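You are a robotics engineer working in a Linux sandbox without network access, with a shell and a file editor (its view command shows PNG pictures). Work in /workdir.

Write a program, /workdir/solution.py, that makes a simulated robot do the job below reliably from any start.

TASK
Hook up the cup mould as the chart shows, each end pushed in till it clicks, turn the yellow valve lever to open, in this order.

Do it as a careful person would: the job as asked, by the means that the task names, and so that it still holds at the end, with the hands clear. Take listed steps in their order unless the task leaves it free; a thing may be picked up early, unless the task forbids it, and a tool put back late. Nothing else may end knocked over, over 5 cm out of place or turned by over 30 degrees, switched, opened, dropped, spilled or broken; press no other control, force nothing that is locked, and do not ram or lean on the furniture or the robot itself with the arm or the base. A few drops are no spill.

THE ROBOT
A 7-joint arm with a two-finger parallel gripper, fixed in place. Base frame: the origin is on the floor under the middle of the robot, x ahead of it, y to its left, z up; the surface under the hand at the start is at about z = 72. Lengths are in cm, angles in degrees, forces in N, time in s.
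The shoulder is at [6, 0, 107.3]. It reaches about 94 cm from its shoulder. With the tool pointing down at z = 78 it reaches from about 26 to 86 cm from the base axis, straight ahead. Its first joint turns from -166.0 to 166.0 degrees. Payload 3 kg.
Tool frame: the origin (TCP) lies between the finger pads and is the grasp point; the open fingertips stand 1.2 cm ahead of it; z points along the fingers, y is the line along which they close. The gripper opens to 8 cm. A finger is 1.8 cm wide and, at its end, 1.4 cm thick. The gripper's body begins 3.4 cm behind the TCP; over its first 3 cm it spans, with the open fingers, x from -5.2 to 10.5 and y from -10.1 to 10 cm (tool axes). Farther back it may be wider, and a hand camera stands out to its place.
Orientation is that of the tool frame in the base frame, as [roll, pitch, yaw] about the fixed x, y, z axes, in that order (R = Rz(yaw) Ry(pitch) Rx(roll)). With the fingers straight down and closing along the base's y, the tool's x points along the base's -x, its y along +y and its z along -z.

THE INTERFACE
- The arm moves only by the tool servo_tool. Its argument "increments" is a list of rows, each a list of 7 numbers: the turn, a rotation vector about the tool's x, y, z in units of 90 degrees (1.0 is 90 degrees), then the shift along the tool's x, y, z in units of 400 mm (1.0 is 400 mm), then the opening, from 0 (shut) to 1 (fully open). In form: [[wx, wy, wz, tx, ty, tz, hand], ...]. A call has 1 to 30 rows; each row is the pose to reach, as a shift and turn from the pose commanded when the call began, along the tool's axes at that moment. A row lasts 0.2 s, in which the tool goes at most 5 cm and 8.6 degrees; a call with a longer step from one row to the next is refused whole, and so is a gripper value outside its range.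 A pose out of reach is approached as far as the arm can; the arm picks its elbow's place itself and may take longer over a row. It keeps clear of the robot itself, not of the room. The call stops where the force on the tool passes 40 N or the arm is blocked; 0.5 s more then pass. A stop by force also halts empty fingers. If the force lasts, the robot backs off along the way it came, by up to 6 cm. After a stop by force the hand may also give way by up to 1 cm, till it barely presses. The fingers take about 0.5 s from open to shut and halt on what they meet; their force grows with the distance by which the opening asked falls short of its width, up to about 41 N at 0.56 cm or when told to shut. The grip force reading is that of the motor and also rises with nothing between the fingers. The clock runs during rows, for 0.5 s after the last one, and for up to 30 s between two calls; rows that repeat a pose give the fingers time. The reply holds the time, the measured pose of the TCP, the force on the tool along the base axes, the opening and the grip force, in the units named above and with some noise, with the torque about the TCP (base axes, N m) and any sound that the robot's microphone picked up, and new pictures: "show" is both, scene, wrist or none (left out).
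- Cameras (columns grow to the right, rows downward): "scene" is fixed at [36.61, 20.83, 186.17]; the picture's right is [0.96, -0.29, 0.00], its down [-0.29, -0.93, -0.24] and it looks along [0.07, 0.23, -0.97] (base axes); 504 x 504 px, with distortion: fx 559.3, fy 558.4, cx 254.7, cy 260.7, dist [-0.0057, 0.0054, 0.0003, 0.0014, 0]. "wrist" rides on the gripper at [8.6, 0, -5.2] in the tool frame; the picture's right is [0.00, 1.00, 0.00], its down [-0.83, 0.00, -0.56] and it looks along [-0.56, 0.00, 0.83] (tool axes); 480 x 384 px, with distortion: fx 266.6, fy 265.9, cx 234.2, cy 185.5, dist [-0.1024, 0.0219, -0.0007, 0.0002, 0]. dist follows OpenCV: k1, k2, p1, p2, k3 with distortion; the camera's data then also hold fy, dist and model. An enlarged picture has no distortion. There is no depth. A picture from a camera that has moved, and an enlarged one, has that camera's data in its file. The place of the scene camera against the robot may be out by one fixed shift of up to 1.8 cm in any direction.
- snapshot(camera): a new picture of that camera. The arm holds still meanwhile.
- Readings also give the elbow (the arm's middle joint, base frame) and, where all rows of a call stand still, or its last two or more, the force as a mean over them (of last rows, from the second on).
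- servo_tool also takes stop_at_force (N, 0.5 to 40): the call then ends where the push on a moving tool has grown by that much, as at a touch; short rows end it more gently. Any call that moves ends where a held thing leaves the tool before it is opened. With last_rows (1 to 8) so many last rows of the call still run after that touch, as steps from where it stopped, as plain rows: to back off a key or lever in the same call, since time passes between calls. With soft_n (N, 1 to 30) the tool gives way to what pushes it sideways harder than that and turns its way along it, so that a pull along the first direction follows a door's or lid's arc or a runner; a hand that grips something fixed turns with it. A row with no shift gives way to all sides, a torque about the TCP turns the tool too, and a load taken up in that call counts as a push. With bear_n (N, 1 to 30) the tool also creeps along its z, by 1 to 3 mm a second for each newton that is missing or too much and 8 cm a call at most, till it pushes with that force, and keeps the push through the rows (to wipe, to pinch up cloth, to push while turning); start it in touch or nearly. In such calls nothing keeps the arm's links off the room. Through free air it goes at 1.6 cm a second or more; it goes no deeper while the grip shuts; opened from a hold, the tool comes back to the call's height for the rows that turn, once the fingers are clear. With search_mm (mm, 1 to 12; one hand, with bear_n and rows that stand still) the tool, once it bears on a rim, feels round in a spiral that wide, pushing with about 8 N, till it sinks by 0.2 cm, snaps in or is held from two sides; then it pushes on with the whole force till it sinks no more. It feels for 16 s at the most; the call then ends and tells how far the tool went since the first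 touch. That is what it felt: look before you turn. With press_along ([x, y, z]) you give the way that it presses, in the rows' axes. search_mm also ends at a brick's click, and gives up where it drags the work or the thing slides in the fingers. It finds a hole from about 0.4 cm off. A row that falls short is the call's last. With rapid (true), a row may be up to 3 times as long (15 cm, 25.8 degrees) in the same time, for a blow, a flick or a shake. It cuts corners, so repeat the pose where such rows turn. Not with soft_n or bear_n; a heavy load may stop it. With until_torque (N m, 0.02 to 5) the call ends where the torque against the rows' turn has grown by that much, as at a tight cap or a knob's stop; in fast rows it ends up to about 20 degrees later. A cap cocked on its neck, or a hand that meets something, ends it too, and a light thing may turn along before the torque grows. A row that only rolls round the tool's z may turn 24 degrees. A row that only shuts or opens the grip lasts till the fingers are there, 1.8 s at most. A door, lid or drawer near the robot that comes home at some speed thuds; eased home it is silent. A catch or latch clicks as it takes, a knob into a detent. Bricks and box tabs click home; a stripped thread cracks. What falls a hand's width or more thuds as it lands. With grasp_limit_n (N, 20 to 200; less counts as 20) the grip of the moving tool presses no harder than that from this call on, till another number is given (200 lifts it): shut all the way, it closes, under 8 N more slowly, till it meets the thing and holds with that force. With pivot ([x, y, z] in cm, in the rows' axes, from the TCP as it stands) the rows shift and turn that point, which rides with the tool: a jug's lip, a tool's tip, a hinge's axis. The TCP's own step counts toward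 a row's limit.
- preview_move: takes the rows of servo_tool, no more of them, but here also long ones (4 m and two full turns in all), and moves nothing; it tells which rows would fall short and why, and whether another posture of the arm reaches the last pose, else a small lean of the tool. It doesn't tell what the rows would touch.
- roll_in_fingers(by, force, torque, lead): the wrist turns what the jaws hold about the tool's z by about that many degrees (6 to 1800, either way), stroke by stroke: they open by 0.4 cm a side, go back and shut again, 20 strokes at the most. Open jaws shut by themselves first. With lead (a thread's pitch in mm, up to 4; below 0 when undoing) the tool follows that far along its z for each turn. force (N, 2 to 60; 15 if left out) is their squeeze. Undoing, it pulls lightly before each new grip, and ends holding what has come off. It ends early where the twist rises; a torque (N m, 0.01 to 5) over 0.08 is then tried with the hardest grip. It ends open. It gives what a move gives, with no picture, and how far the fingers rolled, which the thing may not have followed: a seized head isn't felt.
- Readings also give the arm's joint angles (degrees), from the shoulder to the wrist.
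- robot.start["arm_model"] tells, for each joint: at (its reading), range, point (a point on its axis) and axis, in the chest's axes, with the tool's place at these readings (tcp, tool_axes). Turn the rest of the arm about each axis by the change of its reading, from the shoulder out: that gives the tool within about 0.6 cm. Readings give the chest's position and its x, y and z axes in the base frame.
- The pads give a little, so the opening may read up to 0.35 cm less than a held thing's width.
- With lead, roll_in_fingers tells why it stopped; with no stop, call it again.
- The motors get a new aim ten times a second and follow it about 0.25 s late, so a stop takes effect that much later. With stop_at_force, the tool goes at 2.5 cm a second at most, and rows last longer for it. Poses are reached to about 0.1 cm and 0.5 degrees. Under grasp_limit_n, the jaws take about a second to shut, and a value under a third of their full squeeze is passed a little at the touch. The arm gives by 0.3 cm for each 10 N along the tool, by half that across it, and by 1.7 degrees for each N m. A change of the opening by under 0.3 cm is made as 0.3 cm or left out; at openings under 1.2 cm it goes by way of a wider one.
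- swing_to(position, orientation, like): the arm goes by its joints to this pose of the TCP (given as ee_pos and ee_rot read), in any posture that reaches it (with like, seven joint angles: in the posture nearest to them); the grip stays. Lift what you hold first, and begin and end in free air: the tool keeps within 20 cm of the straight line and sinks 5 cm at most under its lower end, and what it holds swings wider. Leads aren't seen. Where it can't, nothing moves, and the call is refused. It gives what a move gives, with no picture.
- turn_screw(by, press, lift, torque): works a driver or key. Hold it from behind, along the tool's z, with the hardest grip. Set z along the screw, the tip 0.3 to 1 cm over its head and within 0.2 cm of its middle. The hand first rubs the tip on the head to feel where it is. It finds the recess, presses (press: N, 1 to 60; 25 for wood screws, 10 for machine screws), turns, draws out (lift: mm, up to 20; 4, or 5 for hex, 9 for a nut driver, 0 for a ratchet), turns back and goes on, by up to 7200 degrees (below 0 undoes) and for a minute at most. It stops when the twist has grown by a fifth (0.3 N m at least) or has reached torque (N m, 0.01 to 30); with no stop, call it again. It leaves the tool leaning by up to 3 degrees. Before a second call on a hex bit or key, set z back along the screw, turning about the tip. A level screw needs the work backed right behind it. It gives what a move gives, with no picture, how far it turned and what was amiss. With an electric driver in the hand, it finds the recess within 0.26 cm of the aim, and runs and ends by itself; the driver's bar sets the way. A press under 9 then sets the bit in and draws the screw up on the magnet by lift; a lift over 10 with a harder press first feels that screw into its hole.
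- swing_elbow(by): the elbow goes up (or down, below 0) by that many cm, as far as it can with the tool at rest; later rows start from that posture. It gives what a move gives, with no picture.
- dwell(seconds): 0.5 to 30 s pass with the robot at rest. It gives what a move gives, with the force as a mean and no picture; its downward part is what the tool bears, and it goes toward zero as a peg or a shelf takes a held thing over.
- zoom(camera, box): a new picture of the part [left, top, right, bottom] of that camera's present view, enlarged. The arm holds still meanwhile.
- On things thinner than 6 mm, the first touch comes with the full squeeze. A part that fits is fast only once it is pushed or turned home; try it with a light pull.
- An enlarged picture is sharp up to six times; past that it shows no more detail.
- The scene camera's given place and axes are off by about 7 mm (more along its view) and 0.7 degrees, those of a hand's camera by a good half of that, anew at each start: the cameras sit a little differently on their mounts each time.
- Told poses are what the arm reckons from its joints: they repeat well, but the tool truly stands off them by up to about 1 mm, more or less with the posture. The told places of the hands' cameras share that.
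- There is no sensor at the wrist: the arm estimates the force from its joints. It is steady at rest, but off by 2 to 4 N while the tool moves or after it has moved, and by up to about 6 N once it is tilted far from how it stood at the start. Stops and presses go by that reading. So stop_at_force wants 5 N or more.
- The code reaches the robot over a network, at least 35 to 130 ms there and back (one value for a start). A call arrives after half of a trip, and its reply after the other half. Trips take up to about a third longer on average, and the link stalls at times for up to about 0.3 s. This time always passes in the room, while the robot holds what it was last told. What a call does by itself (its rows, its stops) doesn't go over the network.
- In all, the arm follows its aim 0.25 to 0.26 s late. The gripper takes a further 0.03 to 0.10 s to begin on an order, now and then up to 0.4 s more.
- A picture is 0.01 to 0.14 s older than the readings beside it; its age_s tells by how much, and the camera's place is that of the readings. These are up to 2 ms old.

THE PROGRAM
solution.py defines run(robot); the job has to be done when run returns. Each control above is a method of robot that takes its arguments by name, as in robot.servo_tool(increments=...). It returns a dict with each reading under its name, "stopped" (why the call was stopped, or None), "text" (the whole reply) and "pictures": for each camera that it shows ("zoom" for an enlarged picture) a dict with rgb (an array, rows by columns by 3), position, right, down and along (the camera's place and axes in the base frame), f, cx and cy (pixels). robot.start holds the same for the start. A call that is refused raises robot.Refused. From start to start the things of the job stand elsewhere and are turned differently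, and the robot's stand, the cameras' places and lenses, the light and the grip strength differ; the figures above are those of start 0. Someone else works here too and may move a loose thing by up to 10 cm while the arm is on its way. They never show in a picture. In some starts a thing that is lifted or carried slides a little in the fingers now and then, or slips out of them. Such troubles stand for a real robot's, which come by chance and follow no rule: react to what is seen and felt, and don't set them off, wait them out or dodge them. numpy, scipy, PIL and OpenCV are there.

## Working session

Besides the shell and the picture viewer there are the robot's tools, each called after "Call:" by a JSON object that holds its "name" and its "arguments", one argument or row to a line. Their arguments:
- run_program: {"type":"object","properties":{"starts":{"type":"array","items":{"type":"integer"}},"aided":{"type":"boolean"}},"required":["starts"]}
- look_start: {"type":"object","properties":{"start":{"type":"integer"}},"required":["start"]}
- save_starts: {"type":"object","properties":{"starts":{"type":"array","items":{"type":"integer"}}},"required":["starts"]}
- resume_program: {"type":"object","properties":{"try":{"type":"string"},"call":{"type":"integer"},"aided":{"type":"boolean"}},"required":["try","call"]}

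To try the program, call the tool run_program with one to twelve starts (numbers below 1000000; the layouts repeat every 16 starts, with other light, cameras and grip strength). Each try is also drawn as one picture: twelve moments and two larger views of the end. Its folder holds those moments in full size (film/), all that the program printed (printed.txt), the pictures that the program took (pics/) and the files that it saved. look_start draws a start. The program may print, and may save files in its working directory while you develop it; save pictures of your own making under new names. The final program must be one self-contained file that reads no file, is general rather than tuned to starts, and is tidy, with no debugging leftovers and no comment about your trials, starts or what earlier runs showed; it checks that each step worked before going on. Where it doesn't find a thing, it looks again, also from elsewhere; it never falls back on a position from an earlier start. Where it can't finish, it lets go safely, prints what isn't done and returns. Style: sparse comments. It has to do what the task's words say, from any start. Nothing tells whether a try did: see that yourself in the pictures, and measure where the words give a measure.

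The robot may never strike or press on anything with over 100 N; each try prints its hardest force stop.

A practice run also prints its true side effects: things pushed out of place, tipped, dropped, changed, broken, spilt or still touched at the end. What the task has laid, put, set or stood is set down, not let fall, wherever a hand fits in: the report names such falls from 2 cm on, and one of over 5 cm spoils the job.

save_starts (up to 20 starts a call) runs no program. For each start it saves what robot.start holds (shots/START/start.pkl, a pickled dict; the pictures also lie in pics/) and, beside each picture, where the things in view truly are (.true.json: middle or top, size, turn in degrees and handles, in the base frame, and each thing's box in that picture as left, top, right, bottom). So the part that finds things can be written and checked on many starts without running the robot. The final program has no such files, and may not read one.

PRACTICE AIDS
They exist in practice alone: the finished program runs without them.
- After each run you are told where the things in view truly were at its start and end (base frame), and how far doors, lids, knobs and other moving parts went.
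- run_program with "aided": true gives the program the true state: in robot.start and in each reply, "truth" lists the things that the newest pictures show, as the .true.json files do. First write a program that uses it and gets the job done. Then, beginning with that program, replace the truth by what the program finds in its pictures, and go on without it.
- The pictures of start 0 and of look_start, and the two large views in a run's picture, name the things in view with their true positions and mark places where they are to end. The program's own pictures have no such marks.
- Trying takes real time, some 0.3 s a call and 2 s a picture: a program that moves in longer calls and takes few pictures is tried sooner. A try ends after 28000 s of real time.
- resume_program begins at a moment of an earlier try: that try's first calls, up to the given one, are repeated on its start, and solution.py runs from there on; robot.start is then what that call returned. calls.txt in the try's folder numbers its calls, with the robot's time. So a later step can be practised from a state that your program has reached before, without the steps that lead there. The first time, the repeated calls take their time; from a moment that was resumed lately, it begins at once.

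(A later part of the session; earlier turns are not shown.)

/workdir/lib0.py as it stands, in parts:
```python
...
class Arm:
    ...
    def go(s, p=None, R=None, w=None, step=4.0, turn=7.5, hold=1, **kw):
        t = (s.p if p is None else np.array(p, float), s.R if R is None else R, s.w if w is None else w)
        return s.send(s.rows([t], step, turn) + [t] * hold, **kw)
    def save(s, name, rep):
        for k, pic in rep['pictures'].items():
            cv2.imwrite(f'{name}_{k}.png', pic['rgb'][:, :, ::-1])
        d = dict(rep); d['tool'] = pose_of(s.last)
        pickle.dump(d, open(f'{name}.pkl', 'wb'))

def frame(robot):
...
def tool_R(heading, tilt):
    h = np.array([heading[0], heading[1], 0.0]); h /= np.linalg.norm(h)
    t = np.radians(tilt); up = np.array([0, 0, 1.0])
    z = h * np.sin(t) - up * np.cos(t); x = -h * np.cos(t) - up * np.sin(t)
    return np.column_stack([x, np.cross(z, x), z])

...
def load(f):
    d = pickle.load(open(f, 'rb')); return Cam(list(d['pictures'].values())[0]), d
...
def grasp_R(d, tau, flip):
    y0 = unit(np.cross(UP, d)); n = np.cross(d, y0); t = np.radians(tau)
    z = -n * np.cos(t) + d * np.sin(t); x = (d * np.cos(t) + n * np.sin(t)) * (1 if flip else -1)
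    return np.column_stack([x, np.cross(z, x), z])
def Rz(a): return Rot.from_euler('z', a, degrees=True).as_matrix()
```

Call:
{"name": "run_program", "arguments": {
  "starts": [2],
  "aided": true
}}

```text
start 2: the program ran to its end; ended at 103 s after 38 calls; force stops 0; side effects: hk red line a on the floor; hk red line b on the floor; hk blue line a on the floor; hk blue line b on the floor; picture: runs/009_start2/film.png
truly, at the start (base frame, cm): red hose middle [20.8, 54.6, 72.5]; red coupling middle [9.1, 66.6, 72.8], turned 106.0 degrees; red coupling middle [32.5, 42.5, 72.8], turned -41.0 degrees; blue hose middle [16.2, 50.4, 72.5]; blue coupling middle [4.3, 61.7, 72.8], turned -155.0 degrees; blue coupling middle [28.0, 39.2, 72.8], turned -89.0 degrees; black hose middle [46.8, 41.8, 72.6]; black coupling middle [36.6, 50.3, 72.8], turned 24.0 degrees; black coupling middle [56.0, 32.3, 72.8], turned 73.0 degrees; green lead middle [49.9, 24.7, 72.6]; green plug middle [36.9, 30.2, 72.8], turned -109.0 degrees; green plug middle [61.7, 16.7, 72.8], turned -128.0 degrees; orange lead middle [53.7, 14.6, 72.4]; orange plug middle [41.6, 26.9, 72.8], turned -125.0 degrees; orange plug middle [65.7, 2.1, 72.8], turned 92.0 degrees; yellow valve lever middle [33.8, 65.3, 82.1], turned to 0.0 degrees (shut 0.0, open 90.0)
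truly, at the end (base frame, cm): black hose middle [46.8, 41.8, 72.6]; black coupling middle [36.6, 50.3, 72.8], turned 24.0 degrees; black coupling middle [56.0, 32.3, 72.8], turned 73.0 degrees; green lead middle [49.9, 24.7, 72.6]; green plug middle [61.7, 16.7, 72.8], turned -128.0 degrees; orange plug middle [65.7, 2.1, 72.8], turned 92.0 degrees; yellow valve lever middle [33.8, 65.3, 82.1], turned to 0.0 degrees (shut 0.0, open 90.0)
truly, parts that move: yellow valve lever turns from 0 (shut) to 90 (open) degrees: 0 at the start, 0 to 0 on the way, 0 at the end
rr [-22.  -16.    6.7] red:  [-22.4 -16.2   6. ] head -155 pitch 0 | [  9.9 -12.4   0.9] head -7 pitch -3 | mid [ -6.5 -12.4   3.1]
r0 [-18.   -8.    6.7] red:  [-18.3  -8.    6. ] head 180 pitch 0 | [ 14.5 -11.2   0.9] head -11 pitch -2 | mid [-1.9 -9.   3.1]
r160 [-18.   -8.    6.7] red:  [-18.4  -7.9   6.1] head 162 pitch 0 | [ 14.1 -11.6   0.8] head 0 pitch -3 | mid [ -2.3 -11.1   3.1]
r140 [-18.   -8.    6.7] red:  [-18.4  -7.8   6. ] head 140 pitch 0 | [ 12.7 -12.9   0.9] head 11 pitch 0 | mid [ -3.5 -13.3   3. ]
r120 [-18.   -8.    6.7] red:  [-18.2  -7.6   6. ] head 120 pitch 0 | [ 10.2 -19.5   0.9] head 2 pitch 0 | mid [ -5.7 -16.9   3. ]
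r105 [-18.   -8.    6.7] red:  [  6.6 -25.7   0.9] head -9 pitch 0 | mid [ -8.3 -19.6   3. ]
r90 [-18.   -8.    6.7] red:  [-18.5 -33.2 -11.4] head -105 pitch -69 | [-18.   -7.7   6. ] head 90 pitch 0 | mid [-17.8 -22.8   0.7]
rin [-18.   -5.    6.7] red:  [-18.   -4.6   6. ] head 92 pitch 0 | [-17.5 -33.4  -8. ] head -87 pitch -59 | mid [-17.7 -20.6   1.9]
rw [-18.   -5.    6.7] red:  [-18.   -4.6   6. ] head 90 pitch 0 | [-17.5 -33.3  -8. ] head -87 pitch -58 | mid [-17.7 -20.6   1.9]
rw2 [-18.   -5.    6.7] red:  [-18.   -4.6   6. ] head 90 pitch 0 | [-17.5 -33.3  -8. ] head -87 pitch -58 | mid [-17.7 -20.6   1.9]
rel [-18.   -5.   21.7] red:  [-17.8 -40.3 -71.2] head 88 pitch 0 | mid [-17.6 -57.2 -71. ]
```

```bash
cd /workdir; cat > kin.py <<'E'
import numpy as np
from scipy.spatial.transform import Rotation as Rot
class Kin:
    def __init__(s, start):
        m = start['arm_model']; c = np.array(start['chest position'], float)
        s.q0 = np.radians(m['at']); s.lim = np.radians(m['range'])
        s.pt = np.array(m['point']) + c; s.ax = np.array(m['axis']); s.ax /= np.linalg.norm(s.ax, axis=1)[:, None]
        s.tcp = np.array(m['tcp']) + c; s.R0 = np.array(m['tool_axes']).T
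    def fk(s, q):
        R = np.eye(3); t = np.zeros(3); P = []; A = []
        for Rj, p, a in zip(Rot.from_rotvec(s.ax * (q - s.q0)[:, None]).as_matrix(), s.pt, s.ax):
            P.append(R @ p + t); A.append(R @ a)
            t = t + R @ (p - Rj @ p); R = R @ Rj
        return R @ s.tcp + t, R @ s.R0, np.array(P), np.array(A)
    def ik(s, p, R, q, n=80, margin=0.25):
        q = q.copy(); mid = s.lim.mean(1)
        for i in range(n):
            x, M, P, A = s.fk(q)
            e = np.r_[(p - x) / 30, Rot.from_matrix(R @ M.T).as_rotvec()]
            J = np.vstack([np.cross(A, x - P).T / 30, A.T])
            Ji = J.T @ np.linalg.inv(J @ J.T + 1e-3 * np.eye(6))
            g = np.maximum(s.lim[:, 0] + margin - q, 0) - np.maximum(q - s.lim[:, 1] + margin, 0); g[2] -= 0.03 * q[2]
            dq = Ji @ e + (np.eye(7) - np.linalg.pinv(J) @ J) @ g * (1.5 if i < n - 8 else 0)
            q = np.clip(q + dq * min(1, 0.3 / (np.abs(dq).max() + 1e-9)), s.lim[:, 0], s.lim[:, 1])
        return q, np.linalg.norm(e), np.degrees(np.minimum(q - s.lim[:, 0], s.lim[:, 1] - q).min())
E
cat > tmp/t3.py <<'E'
import sys; sys.path.insert(0,'/workdir')
from lib0 import *; from kin import *
st=pickle.load(open('shots/12/start.pkl','rb')); K=Kin(st)
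print(K.fk(np.radians([122.3, 38.1, -26.2, 167.0, 1.8, -33.0, 56.0]))[0])
F=Rz(-45);O=np.array([35.8,56.3,72])
def q_guess(p,R):
    b=np.arctan2(p[1],p[0]-6); h=np.arctan2(-R[1,0],-R[0,0])-b; h=(h+np.radians(135))%(2*np.pi)-np.radians(135)
    return np.array([b,0.4,0,2.3,0,0.3,-h])
for name,c,pit in (('blue',(-1,-33.2,-6.9),-54),('red',(5,-33.3,-8),-58),('red robot ahead',(14,-33.3,-8),-58),('black',(19.5,-30,-1.5),-28)):
    print(name)
    d=F@np.array([0,-np.cos(np.radians(pit)),np.sin(np.radians(pit))]); p=O+F@np.array(c)
    for tau in (10,20,30,38):
        row=[]
        for rho in (-75,-60,-45,-30,-15,0,15,30,45,60,75):
            R=Rot.from_rotvec(d*np.radians(rho)).as_matrix()@grasp_R(d,tau,1)
            q,e,m=K.ik(p,R,q_guess(p,R)); row.append('%5.1f'%m if e<0.003 else '   --')
        print(tau,' '.join(row))
print('insert F')
for su in (15,24,28.5):
  for tau in (20,30,38):
    p=O+F@np.array([su,-5,6.3]);R=grasp_R(F[:,1],tau,1);q,e,m=K.ik(p,R,q_guess(p,R));print(su,tau,np.degrees(q).round(),round(e,4),round(m,1))
E
python3 tmp/t3.py
```

```text
[10.35 32.06 72.59]
blue
10   5.9   2.3    --    --    --    --   9.9   1.1   7.2  11.8  13.5
20   9.6   9.1    --    --    --    --  11.2  12.8  14.1  13.8  13.5
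30  15.4  10.5    --    --    --    --  12.0  19.1  14.1  13.8  13.5
38  23.9  13.8    --    --    --    --  15.6  21.2  14.0  13.8  13.6
red
10  11.6   3.5    --    --    --    --   3.2    --   3.5   9.1  12.5
20  12.8  12.3    --    --    --    --   0.9  11.4  13.5  14.1  13.8
30  19.0  15.4    --    --    --    --    --  20.5  15.3  14.1  13.8
38  24.7  17.1    --    --    --    --   1.9  20.3  14.3  14.0  13.8
red robot ahead
10  14.2  12.7  11.3    --    --    --    --  11.3   6.8  10.9  14.1
20  22.2  18.3  11.5    --    --    --    --   7.4  17.3  15.0  14.1
30  27.2  20.7   9.5    --    --    --    --   5.0  19.0  14.7  14.1
38  26.8  19.8  10.5    --    --    --    --   6.4  18.6  14.3  14.1
black
10  36.7  26.5  15.5  11.7    --    --    --  11.4  14.6  23.5  13.8
20  38.6  29.8  21.8  12.5   9.6   5.0   9.4  11.9  19.8  16.9  14.9
30  40.4  31.9  25.2  19.1  12.9  11.5  12.6  18.0  24.7  23.9  19.0
38  41.8  33.9  27.3  22.0  17.2  15.1  17.1  21.8  26.8  30.5  22.9
insert F
15 20 [  53.   31.   -3.  135.   -1.   -6. -174.] 0.0 27.0
15 30 [  54.   34.   -4.  138.    2.  -22. -176.] 0.0 11.0
15 38 [  56.   38.   -6.  139.    2.  -33. -174.] 0.0345 0.0
24 20 [  35.   31.    5.  135.    2.   -6. -188.] 0.0 20.7
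24 30 [  33.   35.    5.  138.   -3.  -22. -185.] 0.0 11.3
24 38 [  30.   38.    8.  139.   -2.  -33. -188.] 0.0262 0.0
28.5 20 [  26.   32.    8.  133.    1.   -5. -194.] 0.0 14.9
28.5 30 [  23.   35.    9.  136.   -8.  -20. -188.] 0.0 12.7
28.5 38 [  17.   40.   15.  137.   -5.  -32. -195.] 0.0 0.7
```

```bash
cd /workdir; cat > solution.py <<'E'
import sys
sys.path.insert(0, '/workdir')
from lib0 import *
def run(robot):
    a = Arm(robot)
    O, F = frame(robot)
    W = lambda *q: O + F @ np.array(q, float)
    H = lambda h: F @ Rz(h) @ [1, 0, 0]
    pickle.dump((O, F, robot.start['truth']), open('frame.pkl', 'wb'))
    def view(n, p, h, t, roll=0):
        R = Rot.from_rotvec(H(h) * np.radians(roll)).as_matrix() @ tool_R(H(h), t)
        a.go(W(*p), R, show='none') if False else a.go(W(*p), R)
        a.save(n, robot.snapshot(camera='wrist'))
    view('chart', (26, -18, 26), 90, 30)
    view('c0', (8, -12, 13), 90, 20)
    view('c1', (12, -12, 14), 50, 0)
    view('c2', (26, -14, 13), 90, 22)
    view('c3', (40, -12, 14), 130, 0)
    view('c4', (44, -12, 13), 90, 20)
    view('c5', (27, -13, 14), 90, -5)
    for i, u in enumerate((58, 26, -6)):
        view(f's{i}', (u, -18, 28), 90, -10)
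E
```

```text
(no output)
```

Call:
{"name": "run_program", "arguments": {
  "starts": [0,1,2,3,4,5,6,7],
  "aided": true
}}

```text
start 0: the program ran to its end; ended at 24 s after 20 calls; force stops 0; side effects: none; picture: runs/010_start0/film.png
truly, at the start (base frame, cm): red hose middle [33.3, 64.4, 72.5]; red coupling middle [21.8, 76.6, 72.8], turned 106.0 degrees; red coupling middle [44.9, 52.2, 72.8], turned -42.0 degrees; blue hose middle [22.8, 53.6, 72.5]; blue coupling middle [10.1, 63.8, 72.8], turned -150.0 degrees; blue coupling middle [35.6, 43.5, 72.8], turned -84.0 degrees; black hose middle [43.3, 49.8, 72.6]; black coupling middle [33.1, 58.3, 72.8], turned -39.0 degrees; black coupling middle [53.5, 41.3, 72.8], turned 140.0 degrees; green lead middle [57.0, 28.8, 72.5]; green plug middle [47.7, 39.6, 72.8], turned 30.0 degrees; green plug middle [66.3, 18.0, 72.8], turned 49.0 degrees; orange lead middle [57.6, 20.0, 72.4]; orange plug middle [46.2, 33.1, 72.8], turned 38.0 degrees; orange plug middle [69.0, 7.0, 72.8], turned 47.0 degrees; yellow valve lever middle [37.3, 68.9, 82.1], turned to 0.0 degrees (shut 0.0, open 90.0)
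truly, at the end (base frame, cm): red hose middle [33.3, 64.4, 72.5]; red coupling middle [21.8, 76.6, 72.8], turned 106.0 degrees; red coupling middle [44.9, 52.2, 72.8], turned -42.0 degrees; blue hose middle [22.8, 53.6, 72.5]; blue coupling middle [10.1, 63.8, 72.8], turned -150.0 degrees; blue coupling middle [35.6, 43.5, 72.8], turned -84.0 degrees; black hose middle [43.3, 49.8, 72.6]; black coupling middle [33.1, 58.3, 72.8], turned -39.0 degrees; black coupling middle [53.5, 41.3, 72.8], turned 140.0 degrees; green lead middle [57.0, 28.8, 72.5]; green plug middle [47.7, 39.6, 72.8], turned 30.0 degrees; green plug middle [66.3, 18.0, 72.8], turned 49.0 degrees; orange lead middle [57.6, 20.0, 72.4]; orange plug middle [46.2, 33.1, 72.8], turned 38.0 degrees; orange plug middle [69.0, 7.0, 72.8], turned 47.0 degrees; yellow valve lever middle [37.3, 68.9, 82.1], turned to 0.0 degrees (shut 0.0, open 90.0)
truly, parts that move: yellow valve lever turns from 0 (shut) to 90 (open) degrees: 0 at the start, 0 to 0 on the way, 0 at the end

start 1: the program ran to its end; ended at 25 s after 20 calls; force stops 0; side effects: none; picture: runs/010_start1/film.png
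truly, at the start (base frame, cm): red hose middle [77.6, 11.2, 72.5]; red coupling middle [77.4, 28.0, 72.8], turned -157.0 degrees; red coupling middle [78.5, -5.5, 72.8], turned -174.0 degrees; blue hose middle [64.8, 11.3, 72.5]; blue coupling middle [62.9, 27.5, 72.8], turned -115.0 degrees; blue coupling middle [66.7, -4.9, 72.8], turned 149.0 degrees; black hose middle [69.9, -6.8, 72.6]; black coupling middle [66.7, 6.1, 72.8], turned 14.0 degrees; black coupling middle [73.5, -19.6, 72.8], turned 15.0 degrees; green lead middle [69.2, -26.4, 72.5]; green plug middle [69.7, -12.1, 72.8], turned -174.0 degrees; green plug middle [68.7, -40.6, 72.8], turned 7.0 degrees; orange lead middle [63.7, -33.0, 72.4]; orange plug middle [63.0, -15.7, 72.8], turned 0.0 degrees; orange plug middle [64.5, -50.3, 72.8], turned 9.0 degrees; yellow valve lever middle [85.1, 17.3, 82.1], turned to 0.0 degrees (shut 0.0, open 90.0)
truly, at the end (base frame, cm): red hose middle [77.6, 11.2, 72.5]; red coupling middle [77.4, 28.0, 72.8], turned -157.0 degrees; red coupling middle [78.5, -5.5, 72.8], turned -174.0 degrees; blue hose middle [64.8, 11.3, 72.5]; blue coupling middle [62.9, 27.5, 72.8], turned -115.0 degrees; blue coupling middle [66.7, -4.9, 72.8], turned 149.0 degrees; black hose middle [69.9, -6.8, 72.6]; black coupling middle [66.7, 6.1, 72.8], turned 14.0 degrees; black coupling middle [73.5, -19.6, 72.8], turned 15.0 degrees; green lead middle [69.2, -26.4, 72.5]; green plug middle [69.7, -12.1, 72.8], turned -174.0 degrees; green plug middle [68.7, -40.6, 72.8], turned 7.0 degrees; orange lead middle [63.7, -33.0, 72.4]; orange plug middle [63.0, -15.7, 72.8], turned 0.0 degrees; orange plug middle [64.5, -50.3, 72.8], turned 9.0 degrees; yellow valve lever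 middle [85.1, 17.3, 82.1], turned to 0.0 degrees (shut 0.0, open 90.0)
truly, parts that move: yellow valve lever turns from 0 (shut) to 90 (open) degrees: 0 at the start, 0 to 0 on the way, 0 at the end

start 2: the program ran to its end; ended at 24 s after 20 calls; force stops 0; side effects: none; picture: runs/010_start2/film.png
truly, at the start (base frame, cm): red hose middle [20.8, 54.6, 72.5]; red coupling middle [9.1, 66.6, 72.8], turned 106.0 degrees; red coupling middle [32.5, 42.5, 72.8], turned -41.0 degrees; blue hose middle [16.2, 50.4, 72.5]; blue coupling middle [4.3, 61.7, 72.8], turned -155.0 degrees; blue coupling middle [28.0, 39.2, 72.8], turned -89.0 degrees; black hose middle [46.8, 41.8, 72.6]; black coupling middle [36.6, 50.3, 72.8], turned 24.0 degrees; black coupling middle [56.0, 32.3, 72.8], turned 73.0 degrees; green lead middle [49.9, 24.7, 72.6]; green plug middle [36.9, 30.2, 72.8], turned -109.0 degrees; green plug middle [61.7, 16.7, 72.8], turned -128.0 degrees; orange lead middle [53.7, 14.6, 72.4]; orange plug middle [41.6, 26.9, 72.8], turned -125.0 degrees; orange plug middle [65.7, 2.1, 72.8], turned 92.0 degrees; yellow valve lever middle [33.8, 65.3, 82.1], turned to 0.0 degrees (shut 0.0, open 90.0)
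truly, at the end (base frame, cm): red hose middle [20.8, 54.6, 72.5]; red coupling middle [9.1, 66.6, 72.8], turned 106.0 degrees; red coupling middle [32.5, 42.5, 72.8], turned -41.0 degrees; blue hose middle [16.2, 50.4, 72.5]; blue coupling middle [4.3, 61.7, 72.8], turned -155.0 degrees; blue coupling middle [28.0, 39.2, 72.8], turned -89.0 degrees; black hose middle [46.8, 41.8, 72.6]; black coupling middle [36.6, 50.3, 72.8], turned 24.0 degrees; green plug middle [36.9, 30.2, 72.8], turned -109.0 degrees; yellow valve lever middle [33.8, 65.3, 82.1], turned to 0.0 degrees (shut 0.0, open 90.0)
truly, parts that move: yellow valve lever turns from 0 (shut) to 90 (open) degrees: 0 at the start, 0 to 0 on the way, 0 at the end

start 3: the program ran to its end; ended at 24 s after 20 calls; force stops 0; side effects: none; picture: runs/010_start3/film.png
truly, at the start (base frame, cm): red hose middle [25.3, 49.8, 72.5]; red coupling middle [15.3, 63.3, 72.8], turned -164.0 degrees; red coupling middle [36.1, 36.9, 72.8], turned -137.0 degrees; blue hose middle [17.2, 47.6, 72.5]; blue coupling middle [5.4, 58.7, 72.8], turned -154.0 degrees; blue coupling middle [29.1, 36.4, 72.8], turned -89.0 degrees; black hose middle [38.9, 41.7, 72.6]; black coupling middle [32.4, 53.2, 72.8], turned -128.0 degrees; black coupling middle [45.5, 30.1, 72.8], turned 110.0 degrees; green lead middle [49.6, 30.3, 72.5]; green plug middle [40.6, 41.3, 72.8], turned 18.0 degrees; green plug middle [58.7, 19.4, 72.8], turned 60.0 degrees; orange lead middle [49.6, 20.8, 72.4]; orange plug middle [34.1, 28.5, 72.8], turned 60.0 degrees; orange plug middle [65.0, 13.0, 72.8], turned 70.0 degrees; yellow valve lever middle [30.3, 61.8, 82.1], turned to 0.0 degrees (shut 0.0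, open 90.0)
truly, at the end (base frame, cm): red hose middle [25.3, 49.8, 72.5]; red coupling middle [15.3, 63.3, 72.8], turned -164.0 degrees; red coupling middle [36.1, 36.9, 72.8], turned -137.0 degrees; blue hose middle [17.2, 47.6, 72.5]; blue coupling middle [5.4, 58.7, 72.8], turned -154.0 degrees; blue coupling middle [29.1, 36.4, 72.8], turned -89.0 degrees; black hose middle [38.9, 41.7, 72.6]; black coupling middle [32.4, 53.2, 72.8], turned -128.0 degrees; black coupling middle [45.5, 30.1, 72.8], turned 110.0 degrees; green lead middle [49.6, 30.3, 72.5]; green plug middle [40.6, 41.3, 72.8], turned 18.0 degrees; green plug middle [58.7, 19.4, 72.8], turned 60.0 degrees; orange lead middle [49.6, 20.8, 72.4]; orange plug middle [34.1, 28.5, 72.8], turned 60.0 degrees; orange plug middle [65.0, 13.0, 72.8], turned 70.0 degrees; yellow valve lever middle [30.3, 61.8, 82.1], turned to 0.0 degrees (shut 0.0, open 90.0)
truly, parts that move: yellow valve lever turns from 0 (shut) to 90 (open) degrees: 0 at the start, 0 to 0 on the way, 0 at the end

start 4: the program ran to its end; ended at 23 s after 20 calls; force stops 0; side effects: none; picture: runs/010_start4/film.png
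truly, at the start (base frame, cm): red hose middle [33.9, 52.4, 72.5]; red coupling middle [22.6, 64.8, 72.8], turned 105.0 degrees; red coupling middle [45.3, 40.0, 72.8], turned -43.0 degrees; blue hose middle [26.0, 51.8, 72.5]; blue coupling middle [37.4, 40.3, 72.8], turned -91.0 degrees; black hose middle [44.5, 46.8, 72.6]; black coupling middle [34.0, 54.9, 72.8], turned -37.0 degrees; black coupling middle [55.0, 38.6, 72.8], turned 142.0 degrees; green lead middle [58.7, 36.4, 72.5]; green plug middle [48.3, 46.2, 72.8], turned 36.0 degrees; green plug middle [69.0, 26.6, 72.8], turned 55.0 degrees; orange lead middle [63.2, 22.9, 72.4]; orange plug middle [51.5, 35.7, 72.8], turned 40.0 degrees; orange plug middle [74.8, 10.1, 72.8], turned 49.0 degrees; yellow valve lever middle [40.9, 65.3, 82.1], turned to 0.0 degrees (shut 0.0, open 90.0)
truly, at the end (base frame, cm): red hose middle [33.9, 52.4, 72.5]; red coupling middle [22.6, 64.8, 72.8], turned 105.0 degrees; red coupling middle [45.3, 40.0, 72.8], turned -43.0 degrees; blue hose middle [26.0, 51.8, 72.5]; blue coupling middle [14.5, 63.5, 72.8], turned -156.0 degrees; blue coupling middle [37.4, 40.3, 72.8], turned -91.0 degrees; black hose middle [44.5, 46.8, 72.6]; black coupling middle [34.0, 54.9, 72.8], turned -37.0 degrees; black coupling middle [55.0, 38.6, 72.8], turned 142.0 degrees; green lead middle [58.7, 36.4, 72.5]; green plug middle [48.3, 46.2, 72.8], turned 36.0 degrees; green plug middle [69.0, 26.6, 72.8], turned 55.0 degrees; orange lead middle [63.2, 22.9, 72.4]; orange plug middle [51.5, 35.7, 72.8], turned 40.0 degrees; orange plug middle [74.8, 10.1, 72.8], turned 49.0 degrees; yellow valve lever middle [40.9, 65.3, 82.1], turned to 0.0 degrees (shut 0.0, open 90.0)
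truly, parts that move: yellow valve lever turns from 0 (shut) to 90 (open) degrees: 0 at the start, 0 to 0 on the way, 0 at the end

start 5: the program ran to its end; ended at 22 s after 20 calls; force stops 0; side effects: none; picture: runs/010_start5/film.png
truly, at the start (base frame, cm): red hose middle [40.9, 47.5, 72.5]; red coupling middle [29.0, 59.4, 72.8], turned 107.0 degrees; red coupling middle [52.9, 35.7, 72.8], turned -40.0 degrees; blue hose middle [33.3, 42.5, 72.5]; blue coupling middle [23.7, 55.7, 72.8], turned -165.0 degrees; blue coupling middle [42.9, 29.4, 72.8], turned -100.0 degrees; black hose middle [52.8, 26.3, 72.6]; black coupling middle [44.7, 36.9, 72.8], turned 38.0 degrees; black coupling middle [61.1, 16.0, 72.8], turned 38.0 degrees; green lead middle [67.9, 19.3, 72.5]; green plug middle [60.8, 31.6, 72.8], turned -28.0 degrees; green plug middle [74.2, 6.5, 72.8], turned 67.0 degrees; orange lead middle [68.4, 9.1, 72.4]; orange plug middle [54.3, 19.1, 72.8], turned 6.0 degrees; orange plug middle [82.4, -1.0, 72.8], turned 147.0 degrees; yellow valve lever middle [44.4, 54.7, 82.1], turned to 0.0 degrees (shut 0.0, open 90.0)
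truly, at the end (base frame, cm): red hose middle [40.9, 47.5, 72.5]; red coupling middle [29.0, 59.4, 72.8], turned 107.0 degrees; red coupling middle [52.9, 35.7, 72.8], turned -40.0 degrees; blue hose middle [33.3, 42.5, 72.5]; blue coupling middle [23.7, 55.7, 72.8], turned -165.0 degrees; blue coupling middle [42.9, 29.4, 72.8], turned -100.0 degrees; black hose middle [52.8, 26.3, 72.6]; black coupling middle [44.7, 36.9, 72.8], turned 38.0 degrees; black coupling middle [61.1, 16.0, 72.8], turned 38.0 degrees; green lead middle [67.9, 19.3, 72.5]; green plug middle [60.8, 31.6, 72.8], turned -28.0 degrees; green plug middle [74.2, 6.5, 72.8], turned 67.0 degrees; orange lead middle [68.4, 9.1, 72.4]; orange plug middle [54.3, 19.1, 72.8], turned 6.0 degrees; orange plug middle [82.4, -1.0, 72.8], turned 147.0 degrees; yellow valve lever middle [44.4, 54.7, 82.1], turned to 0.0 degrees (shut 0.0, open 90.0)
truly, parts that move: yellow valve lever turns from 0 (shut) to 90 (open) degrees: 0 at the start, 0 to 0 on the way, 0 at the end

start 6: the program ran to its end; ended at 24 s after 20 calls; force stops 0; side effects: none; picture: runs/010_start6/film.png
truly, at the start (base frame, cm): red hose middle [27.4, 54.4, 72.5]; red coupling middle [18.1, 68.4, 72.8], turned 15.0 degrees; red coupling middle [36.7, 40.4, 72.8], turned 72.0 degrees; blue hose middle [30.2, 46.2, 72.5]; blue coupling middle [19.7, 58.6, 72.8], turned -98.0 degrees; blue coupling middle [39.8, 33.0, 72.8], turned 107.0 degrees; black hose middle [18.6, 61.2, 72.8]; black coupling middle [7.5, 68.5, 72.8], turned 58.0 degrees; black coupling middle [29.8, 54.1, 72.9], turned 55.0 degrees; green lead middle [55.3, 31.0, 72.5]; green plug middle [45.6, 41.5, 72.8], turned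 -2.0 degrees; green plug middle [65.0, 20.5, 72.8], turned 98.0 degrees; orange lead middle [64.0, 25.6, 72.4]; orange plug middle [53.0, 38.9, 72.8], turned -29.0 degrees; orange plug middle [76.0, 13.2, 72.8], turned 146.0 degrees; yellow valve lever middle [37.3, 61.8, 82.1], turned to 0.0 degrees (shut 0.0, open 90.0)
truly, at the end (base frame, cm): red hose middle [27.4, 54.4, 72.5]; red coupling middle [18.1, 68.4, 72.8], turned 15.0 degrees; red coupling middle [36.7, 40.4, 72.8], turned 72.0 degrees; blue hose middle [30.2, 46.2, 72.5]; blue coupling middle [19.7, 58.6, 72.8], turned -98.0 degrees; blue coupling middle [39.8, 33.0, 72.8], turned 107.0 degrees; black hose middle [18.6, 61.2, 72.8]; black coupling middle [7.5, 68.5, 72.8], turned 58.0 degrees; black coupling middle [29.8, 54.1, 72.9], turned 55.0 degrees; green lead middle [55.3, 31.0, 72.5]; green plug middle [45.6, 41.5, 72.8], turned -2.0 degrees; green plug middle [65.0, 20.5, 72.8], turned 98.0 degrees; orange lead middle [64.0, 25.6, 72.4]; orange plug middle [53.0, 38.9, 72.8], turned -29.0 degrees; orange plug middle [76.0, 13.2, 72.8], turned 146.0 degrees; yellow valve lever middle [37.3, 61.8, 82.1], turned to 0.0 degrees (shut 0.0, open 90.0)
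truly, parts that move: yellow valve lever turns from 0 (shut) to 90 (open) degrees: 0 at the start, 0 to 0 on the way, 0 at the end

start 7: the program ran to its end; ended at 23 s after 20 calls; force stops 0; side effects: none; picture: runs/010_start7/film.png
truly, at the start (base frame, cm): red hose middle [30.1, 57.3, 72.5]; red coupling middle [18.3, 69.3, 72.8], turned 107.0 degrees; red coupling middle [41.9, 45.3, 72.8], turned -41.0 degrees; blue hose middle [35.7, 59.2, 72.5]; blue coupling middle [23.4, 69.8, 72.8], turned -152.0 degrees; blue coupling middle [48.1, 48.5, 72.8], turned -87.0 degrees; black hose middle [47.2, 45.6, 72.6]; black coupling middle [37.4, 54.6, 72.8], turned -42.0 degrees; black coupling middle [57.0, 36.6, 72.8], turned 137.0 degrees; green lead middle [57.4, 31.8, 72.5]; green plug middle [45.0, 39.0, 72.8], turned 49.0 degrees; green plug middle [69.7, 24.7, 72.8], turned 68.0 degrees; orange lead middle [52.9, 24.4, 72.4]; orange plug middle [39.2, 35.0, 72.8], turned 50.0 degrees; orange plug middle [66.6, 13.8, 72.8], turned 58.0 degrees; yellow valve lever middle [37.4, 68.8, 82.1], turned to 0.0 degrees (shut 0.0, open 90.0)
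truly, at the end (base frame, cm): red hose middle [30.1, 57.3, 72.5]; red coupling middle [18.3, 69.3, 72.8], turned 107.0 degrees; red coupling middle [41.9, 45.3, 72.8], turned -41.0 degrees; blue hose middle [35.7, 59.2, 72.5]; blue coupling middle [23.4, 69.8, 72.8], turned -152.0 degrees; blue coupling middle [48.1, 48.5, 72.8], turned -87.0 degrees; black hose middle [47.2, 45.6, 72.6]; black coupling middle [37.4, 54.6, 72.8], turned -42.0 degrees; black coupling middle [57.0, 36.6, 72.8], turned 137.0 degrees; green lead middle [57.4, 31.8, 72.5]; green plug middle [45.0, 39.0, 72.8], turned 49.0 degrees; green plug middle [69.7, 24.7, 72.8], turned 68.0 degrees; orange lead middle [52.9, 24.4, 72.4]; orange plug middle [39.2, 35.0, 72.8], turned 50.0 degrees; orange plug middle [66.6, 13.8, 72.8], turned 58.0 degrees; yellow valve lever middle [37.4, 68.8, 82.1], turned to 0.0 degrees (shut 0.0, open 90.0)
truly, parts that move: yellow valve lever turns from 0 (shut) to 90 (open) degrees: 0 at the start, 0 to 0 on the way, 0 at the end
```

```bash
cd /workdir && ls && cat lib0.py && cat kin.py && cat mont.py && cat solution.py
```

```text
__pycache__
kin.py
lib0.py
mont.py
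pics
runs
shots
solution.py
start0
tmp
import pickle
import numpy as np
import cv2
from scipy.spatial.transform import Rotation as Rot
np.set_printoptions(precision=2, suppress=True, linewidth=200)

def pose_of(r):
    return np.array(r['ee_pos'], float), Rot.from_euler('xyz', r['ee_rot'], degrees=True).as_matrix()

class Arm:
    def __init__(s, robot):
        s.r = robot; s.last = robot.start
        s.p, s.R = pose_of(robot.start); s.w = 1.0; s.n = 0
    def rows(s, way, step=4.0, turn=7.5):
        rows = []; p, R, w = s.p, s.R, s.w
        for p1, R1, w1 in way:
            rv = Rot.from_matrix(R.T @ R1).as_rotvec()
            n = max(1, int(np.ceil(max(np.linalg.norm(p1 - p) / step, np.degrees(np.linalg.norm(rv)) / turn))))
            for k in range(1, n + 1):
                rows.append((p + (p1 - p) * k / n, R @ Rot.from_rotvec(rv * k / n).as_matrix(), w1))
            p, R, w = p1, R1, w1
        return rows
    def send(s, rows, **kw):
        for i in range(0, len(rows), 30):
            part = rows[i:i + 30]
            inc = [list(map(float, np.r_[Rot.from_matrix(s.R.T @ R).as_rotvec() / (np.pi / 2), s.R.T @ (p - s.p) / 40, w])) for p, R, w in part]
            s.last = s.r.servo_tool(increments=inc, **kw)
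            s.p, s.R, s.w = part[-1]
            if s.last['stopped'] or 'out of reach' in s.last['text']:
                print('STOP', s.last['stopped'], [l for l in s.last['text'].split('\n') if 'reach' in l]); s.p, s.R = pose_of(s.last); break
        return s.last
    def go(s, p=None, R=None, w=None, step=4.0, turn=7.5, hold=1, **kw):
        t = (s.p if p is None else np.array(p, float), s.R if R is None else R, s.w if w is None else w)
        return s.send(s.rows([t], step, turn) + [t] * hold, **kw)
    def save(s, name, rep):
        for k, pic in rep['pictures'].items():
            cv2.imwrite(f'{name}_{k}.png', pic['rgb'][:, :, ::-1])
        d = dict(rep); d['tool'] = pose_of(s.last)
        pickle.dump(d, open(f'{name}.pkl', 'wb'))

def frame(robot):
    T = robot.start['truth']
    T = T['things'] if isinstance(T, dict) and 'things' in T else T
    lv = [t for t in T if 'lever' in t['name']][0]
    p = np.array(lv['pivot'], float); h = np.array(lv['handles'][0])
    a = np.radians(np.round(np.degrees(np.arctan2(h[1] - p[1], h[0] - p[0])) / 5) * 5)
    F = np.array([[np.cos(a), -np.sin(a), 0], [np.sin(a), np.cos(a), 0], [0, 0, 1]])
    p[2] = 72
    return p, F

def tool_R(heading, tilt):
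    h = np.array([heading[0], heading[1], 0.0]); h /= np.linalg.norm(h)
    t = np.radians(tilt); up = np.array([0, 0, 1.0])
    z = h * np.sin(t) - up * np.cos(t); x = -h * np.cos(t) - up * np.sin(t)
    return np.column_stack([x, np.cross(z, x), z])

class Cam:
    def __init__(s, pic):
        s.rgb = pic['rgb']; s.p = np.array(pic['position'], float)
        M = np.array([pic['right'], pic['down'], pic['along']], float)
        U, _, V = np.linalg.svd(M); s.M = U @ V
        s.K = np.array([[pic['f'], 0, pic['cx']], [0, pic.get('fy', pic['f']), pic['cy']], [0, 0, 1.0]])
        s.d = np.array(pic.get('dist', np.zeros(5)), float)
    def proj(s, P):
        P = np.asarray(P, float); q = (P - s.p) @ s.M.T
        x, y = q[..., 0] / q[..., 2], q[..., 1] / q[..., 2]
        k1, k2, p1, p2, k3 = s.d; r2 = x * x + y * y; g = 1 + r2 * (k1 + r2 * (k2 + r2 * k3))
        xd = x * g + 2 * p1 * x * y + p2 * (r2 + 2 * x * x); yd = y * g + p1 * (r2 + 2 * y * y) + 2 * p2 * x * y
        return np.stack([s.K[0, 0] * xd + s.K[0, 2], s.K[1, 1] * yd + s.K[1, 2]], -1)
    def ray(s, uv):
        uv = np.asarray(uv, float); n = cv2.undistortPointsIter(uv.reshape(-1, 1, 2), s.K, s.d, None, None, (3, 30, 1e-9)).reshape(-1, 2)
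        d = np.c_[n, np.ones(len(n))] @ s.M
        return (d / np.linalg.norm(d, axis=1)[:, None]).reshape(uv.shape[:-1] + (3,))
    def hit(s, uv, p0, n):
        d = s.ray(uv); t = ((np.asarray(p0) - s.p) @ n) / (d @ n)
        return s.p + d * t[..., None]
    def warp(s, o, a, b, na, nb):
        P = o + np.arange(na)[None, :, None] * a + np.arange(nb)[:, None, None] * b
        uv = s.proj(P).astype(np.float32)
        return cv2.remap(s.rgb, uv[..., 0], uv[..., 1], cv2.INTER_LINEAR)
def tri(rays):
    A = np.zeros((3, 3)); b = np.zeros(3)
    for p, d in rays:
        Q = np.eye(3) - np.outer(d, d); A += Q; b += Q @ p
    X = np.linalg.solve(A, b)
    return X, [float(np.linalg.norm(np.cross(X - p, d))) for p, d in rays]
def load(f):
    d = pickle.load(open(f, 'rb')); return Cam(list(d['pictures'].values())[0]), d
def truth_ends(T, colour):
    line = [t for t in T if t['name'].startswith(colour) and 'corners' in t]
    out = []
    for t in T:
        if t['name'].startswith(colour) and 'size' in t:
            c = np.array(t['centre'], float)
            k = np.array(line[0]['corners'], float); k = k[np.argmin(np.linalg.norm(k - c, axis=1))]
            d = c - k; out.append((c, d / np.linalg.norm(d)))
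    return out
def brief(tag, r):
    print(tag, r['clock'], r['ee_pos'], r['ee_rot'], 'F', r['ft_force'], 'T', r['wrist_torque'], 'w', r['gripper_width'], r['grip_force'], r['stopped'], [l for l in r['text'].split('\n') if not l.split(':')[0] in ('clock','ee_pos','ee_rot','ft_force','wrist_torque','gripper_width','grip_force','joint angles','elbow','chest position','chest axes',"joints allow a turn about the tool's z of")])
def show_truth(T, O, F, colour):
    s = colour + ': '
    for c, d in sorted(truth_ends(T, colour), key=lambda e: e[0] @ F[:, 0]):
        d = F.T @ d
        s += ' %s head %.0f pitch %.0f |' % (np.round(F.T @ (c - O), 1), np.degrees(np.arctan2(d[1], d[0])), np.degrees(np.arcsin(d[2])))
    for t in T:
        if t['name'].startswith(colour) and 'corners' in t: s += ' mid %s' % np.round(F.T @ (np.array(t['centre']) - O), 1)
    print(s)
UP = np.array([0, 0, 1.0])
def unit(v): return np.asarray(v, float) / np.linalg.norm(v)
def grasp_R(d, tau, flip):
    y0 = unit(np.cross(UP, d)); n = np.cross(d, y0); t = np.radians(tau)
    z = -n * np.cos(t) + d * np.sin(t); x = (d * np.cos(t) + n * np.sin(t)) * (1 if flip else -1)
    return np.column_stack([x, np.cross(z, x), z])
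def Rz(a): return Rot.from_euler('z', a, degrees=True).as_matrix()
import numpy as np
from scipy.spatial.transform import Rotation as Rot
class Kin:
    def __init__(s, start):
        m = start['arm_model']; c = np.array(start['chest position'], float)
        s.q0 = np.radians(m['at']); s.lim = np.radians(m['range'])
        s.pt = np.array(m['point']) + c; s.ax = np.array(m['axis']); s.ax /= np.linalg.norm(s.ax, axis=1)[:, None]
        s.tcp = np.array(m['tcp']) + c; s.R0 = np.array(m['tool_axes']).T
    def fk(s, q):
        R = np.eye(3); t = np.zeros(3); P = []; A = []
        for Rj, p, a in zip(Rot.from_rotvec(s.ax * (q - s.q0)[:, None]).as_matrix(), s.pt, s.ax):
            P.append(R @ p + t); A.append(R @ a)
            t = t + R @ (p - Rj @ p); R = R @ Rj
        return R @ s.tcp + t, R @ s.R0, np.array(P), np.array(A)
    def ik(s, p, R, q, n=80, margin=0.25):
        q = q.copy(); mid = s.lim.mean(1)
        for i in range(n):
            x, M, P, A = s.fk(q)
            e = np.r_[(p - x) / 30, Rot.from_matrix(R @ M.T).as_rotvec()]
            J = np.vstack([np.cross(A, x - P).T / 30, A.T])
            Ji = J.T @ np.linalg.inv(J @ J.T + 1e-3 * np.eye(6))
            g = np.maximum(s.lim[:, 0] + margin - q, 0) - np.maximum(q - s.lim[:, 1] + margin, 0); g[2] -= 0.03 * q[2]
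            dq = Ji @ e + (np.eye(7) - np.linalg.pinv(J) @ J) @ g * (1.5 if i < n - 8 else 0)
            q = np.clip(q + dq * min(1, 0.3 / (np.abs(dq).max() + 1e-9)), s.lim[:, 0], s.lim[:, 1])
        return q, np.linalg.norm(e), np.degrees(np.minimum(q - s.lim[:, 0], s.lim[:, 1] - q).min())
import sys,cv2,numpy as np
out,cols=sys.argv[1],int(sys.argv[2]); fs=sys.argv[3:]
v=[cv2.imread(f) for f in fs]; H=max(i.shape[0] for i in v); Wd=max(i.shape[1] for i in v)
t=[]
for f,i in zip(fs,v):
    c=np.zeros((H,Wd,3),np.uint8); c[:i.shape[0],:i.shape[1]]=i; cv2.putText(c,f.split('/')[-1][:-4],(5,15),0,0.5,(0,255,255),1); t.append(c)
while len(t)%cols: t.append(t[0]*0)
cv2.imwrite(out,np.vstack([np.hstack(t[i:i+cols]) for i in range(0,len(t),cols)]))
import sys
sys.path.insert(0, '/workdir')
from lib0 import *
def run(robot):
    a = Arm(robot)
    O, F = frame(robot)
    W = lambda *q: O + F @ np.array(q, float)
    H = lambda h: F @ Rz(h) @ [1, 0, 0]
    pickle.dump((O, F, robot.start['truth']), open('frame.pkl', 'wb'))
    def view(n, p, h, t, roll=0):
        R = Rot.from_rotvec(H(h) * np.radians(roll)).as_matrix() @ tool_R(H(h), t)
        a.go(W(*p), R, show='none') if False else a.go(W(*p), R)
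        a.save(n, robot.snapshot(camera='wrist'))
    view('chart', (26, -18, 26), 90, 30)
    view('c0', (8, -12, 13), 90, 20)
    view('c1', (12, -12, 14), 50, 0)
    view('c2', (26, -14, 13), 90, 22)
    view('c3', (40, -12, 14), 130, 0)
    view('c4', (44, -12, 13), 90, 20)
    view('c5', (27, -13, 14), 90, -5)
    for i, u in enumerate((58, 26, -6)):
        view(f's{i}', (u, -18, 28), 90, -10)
```

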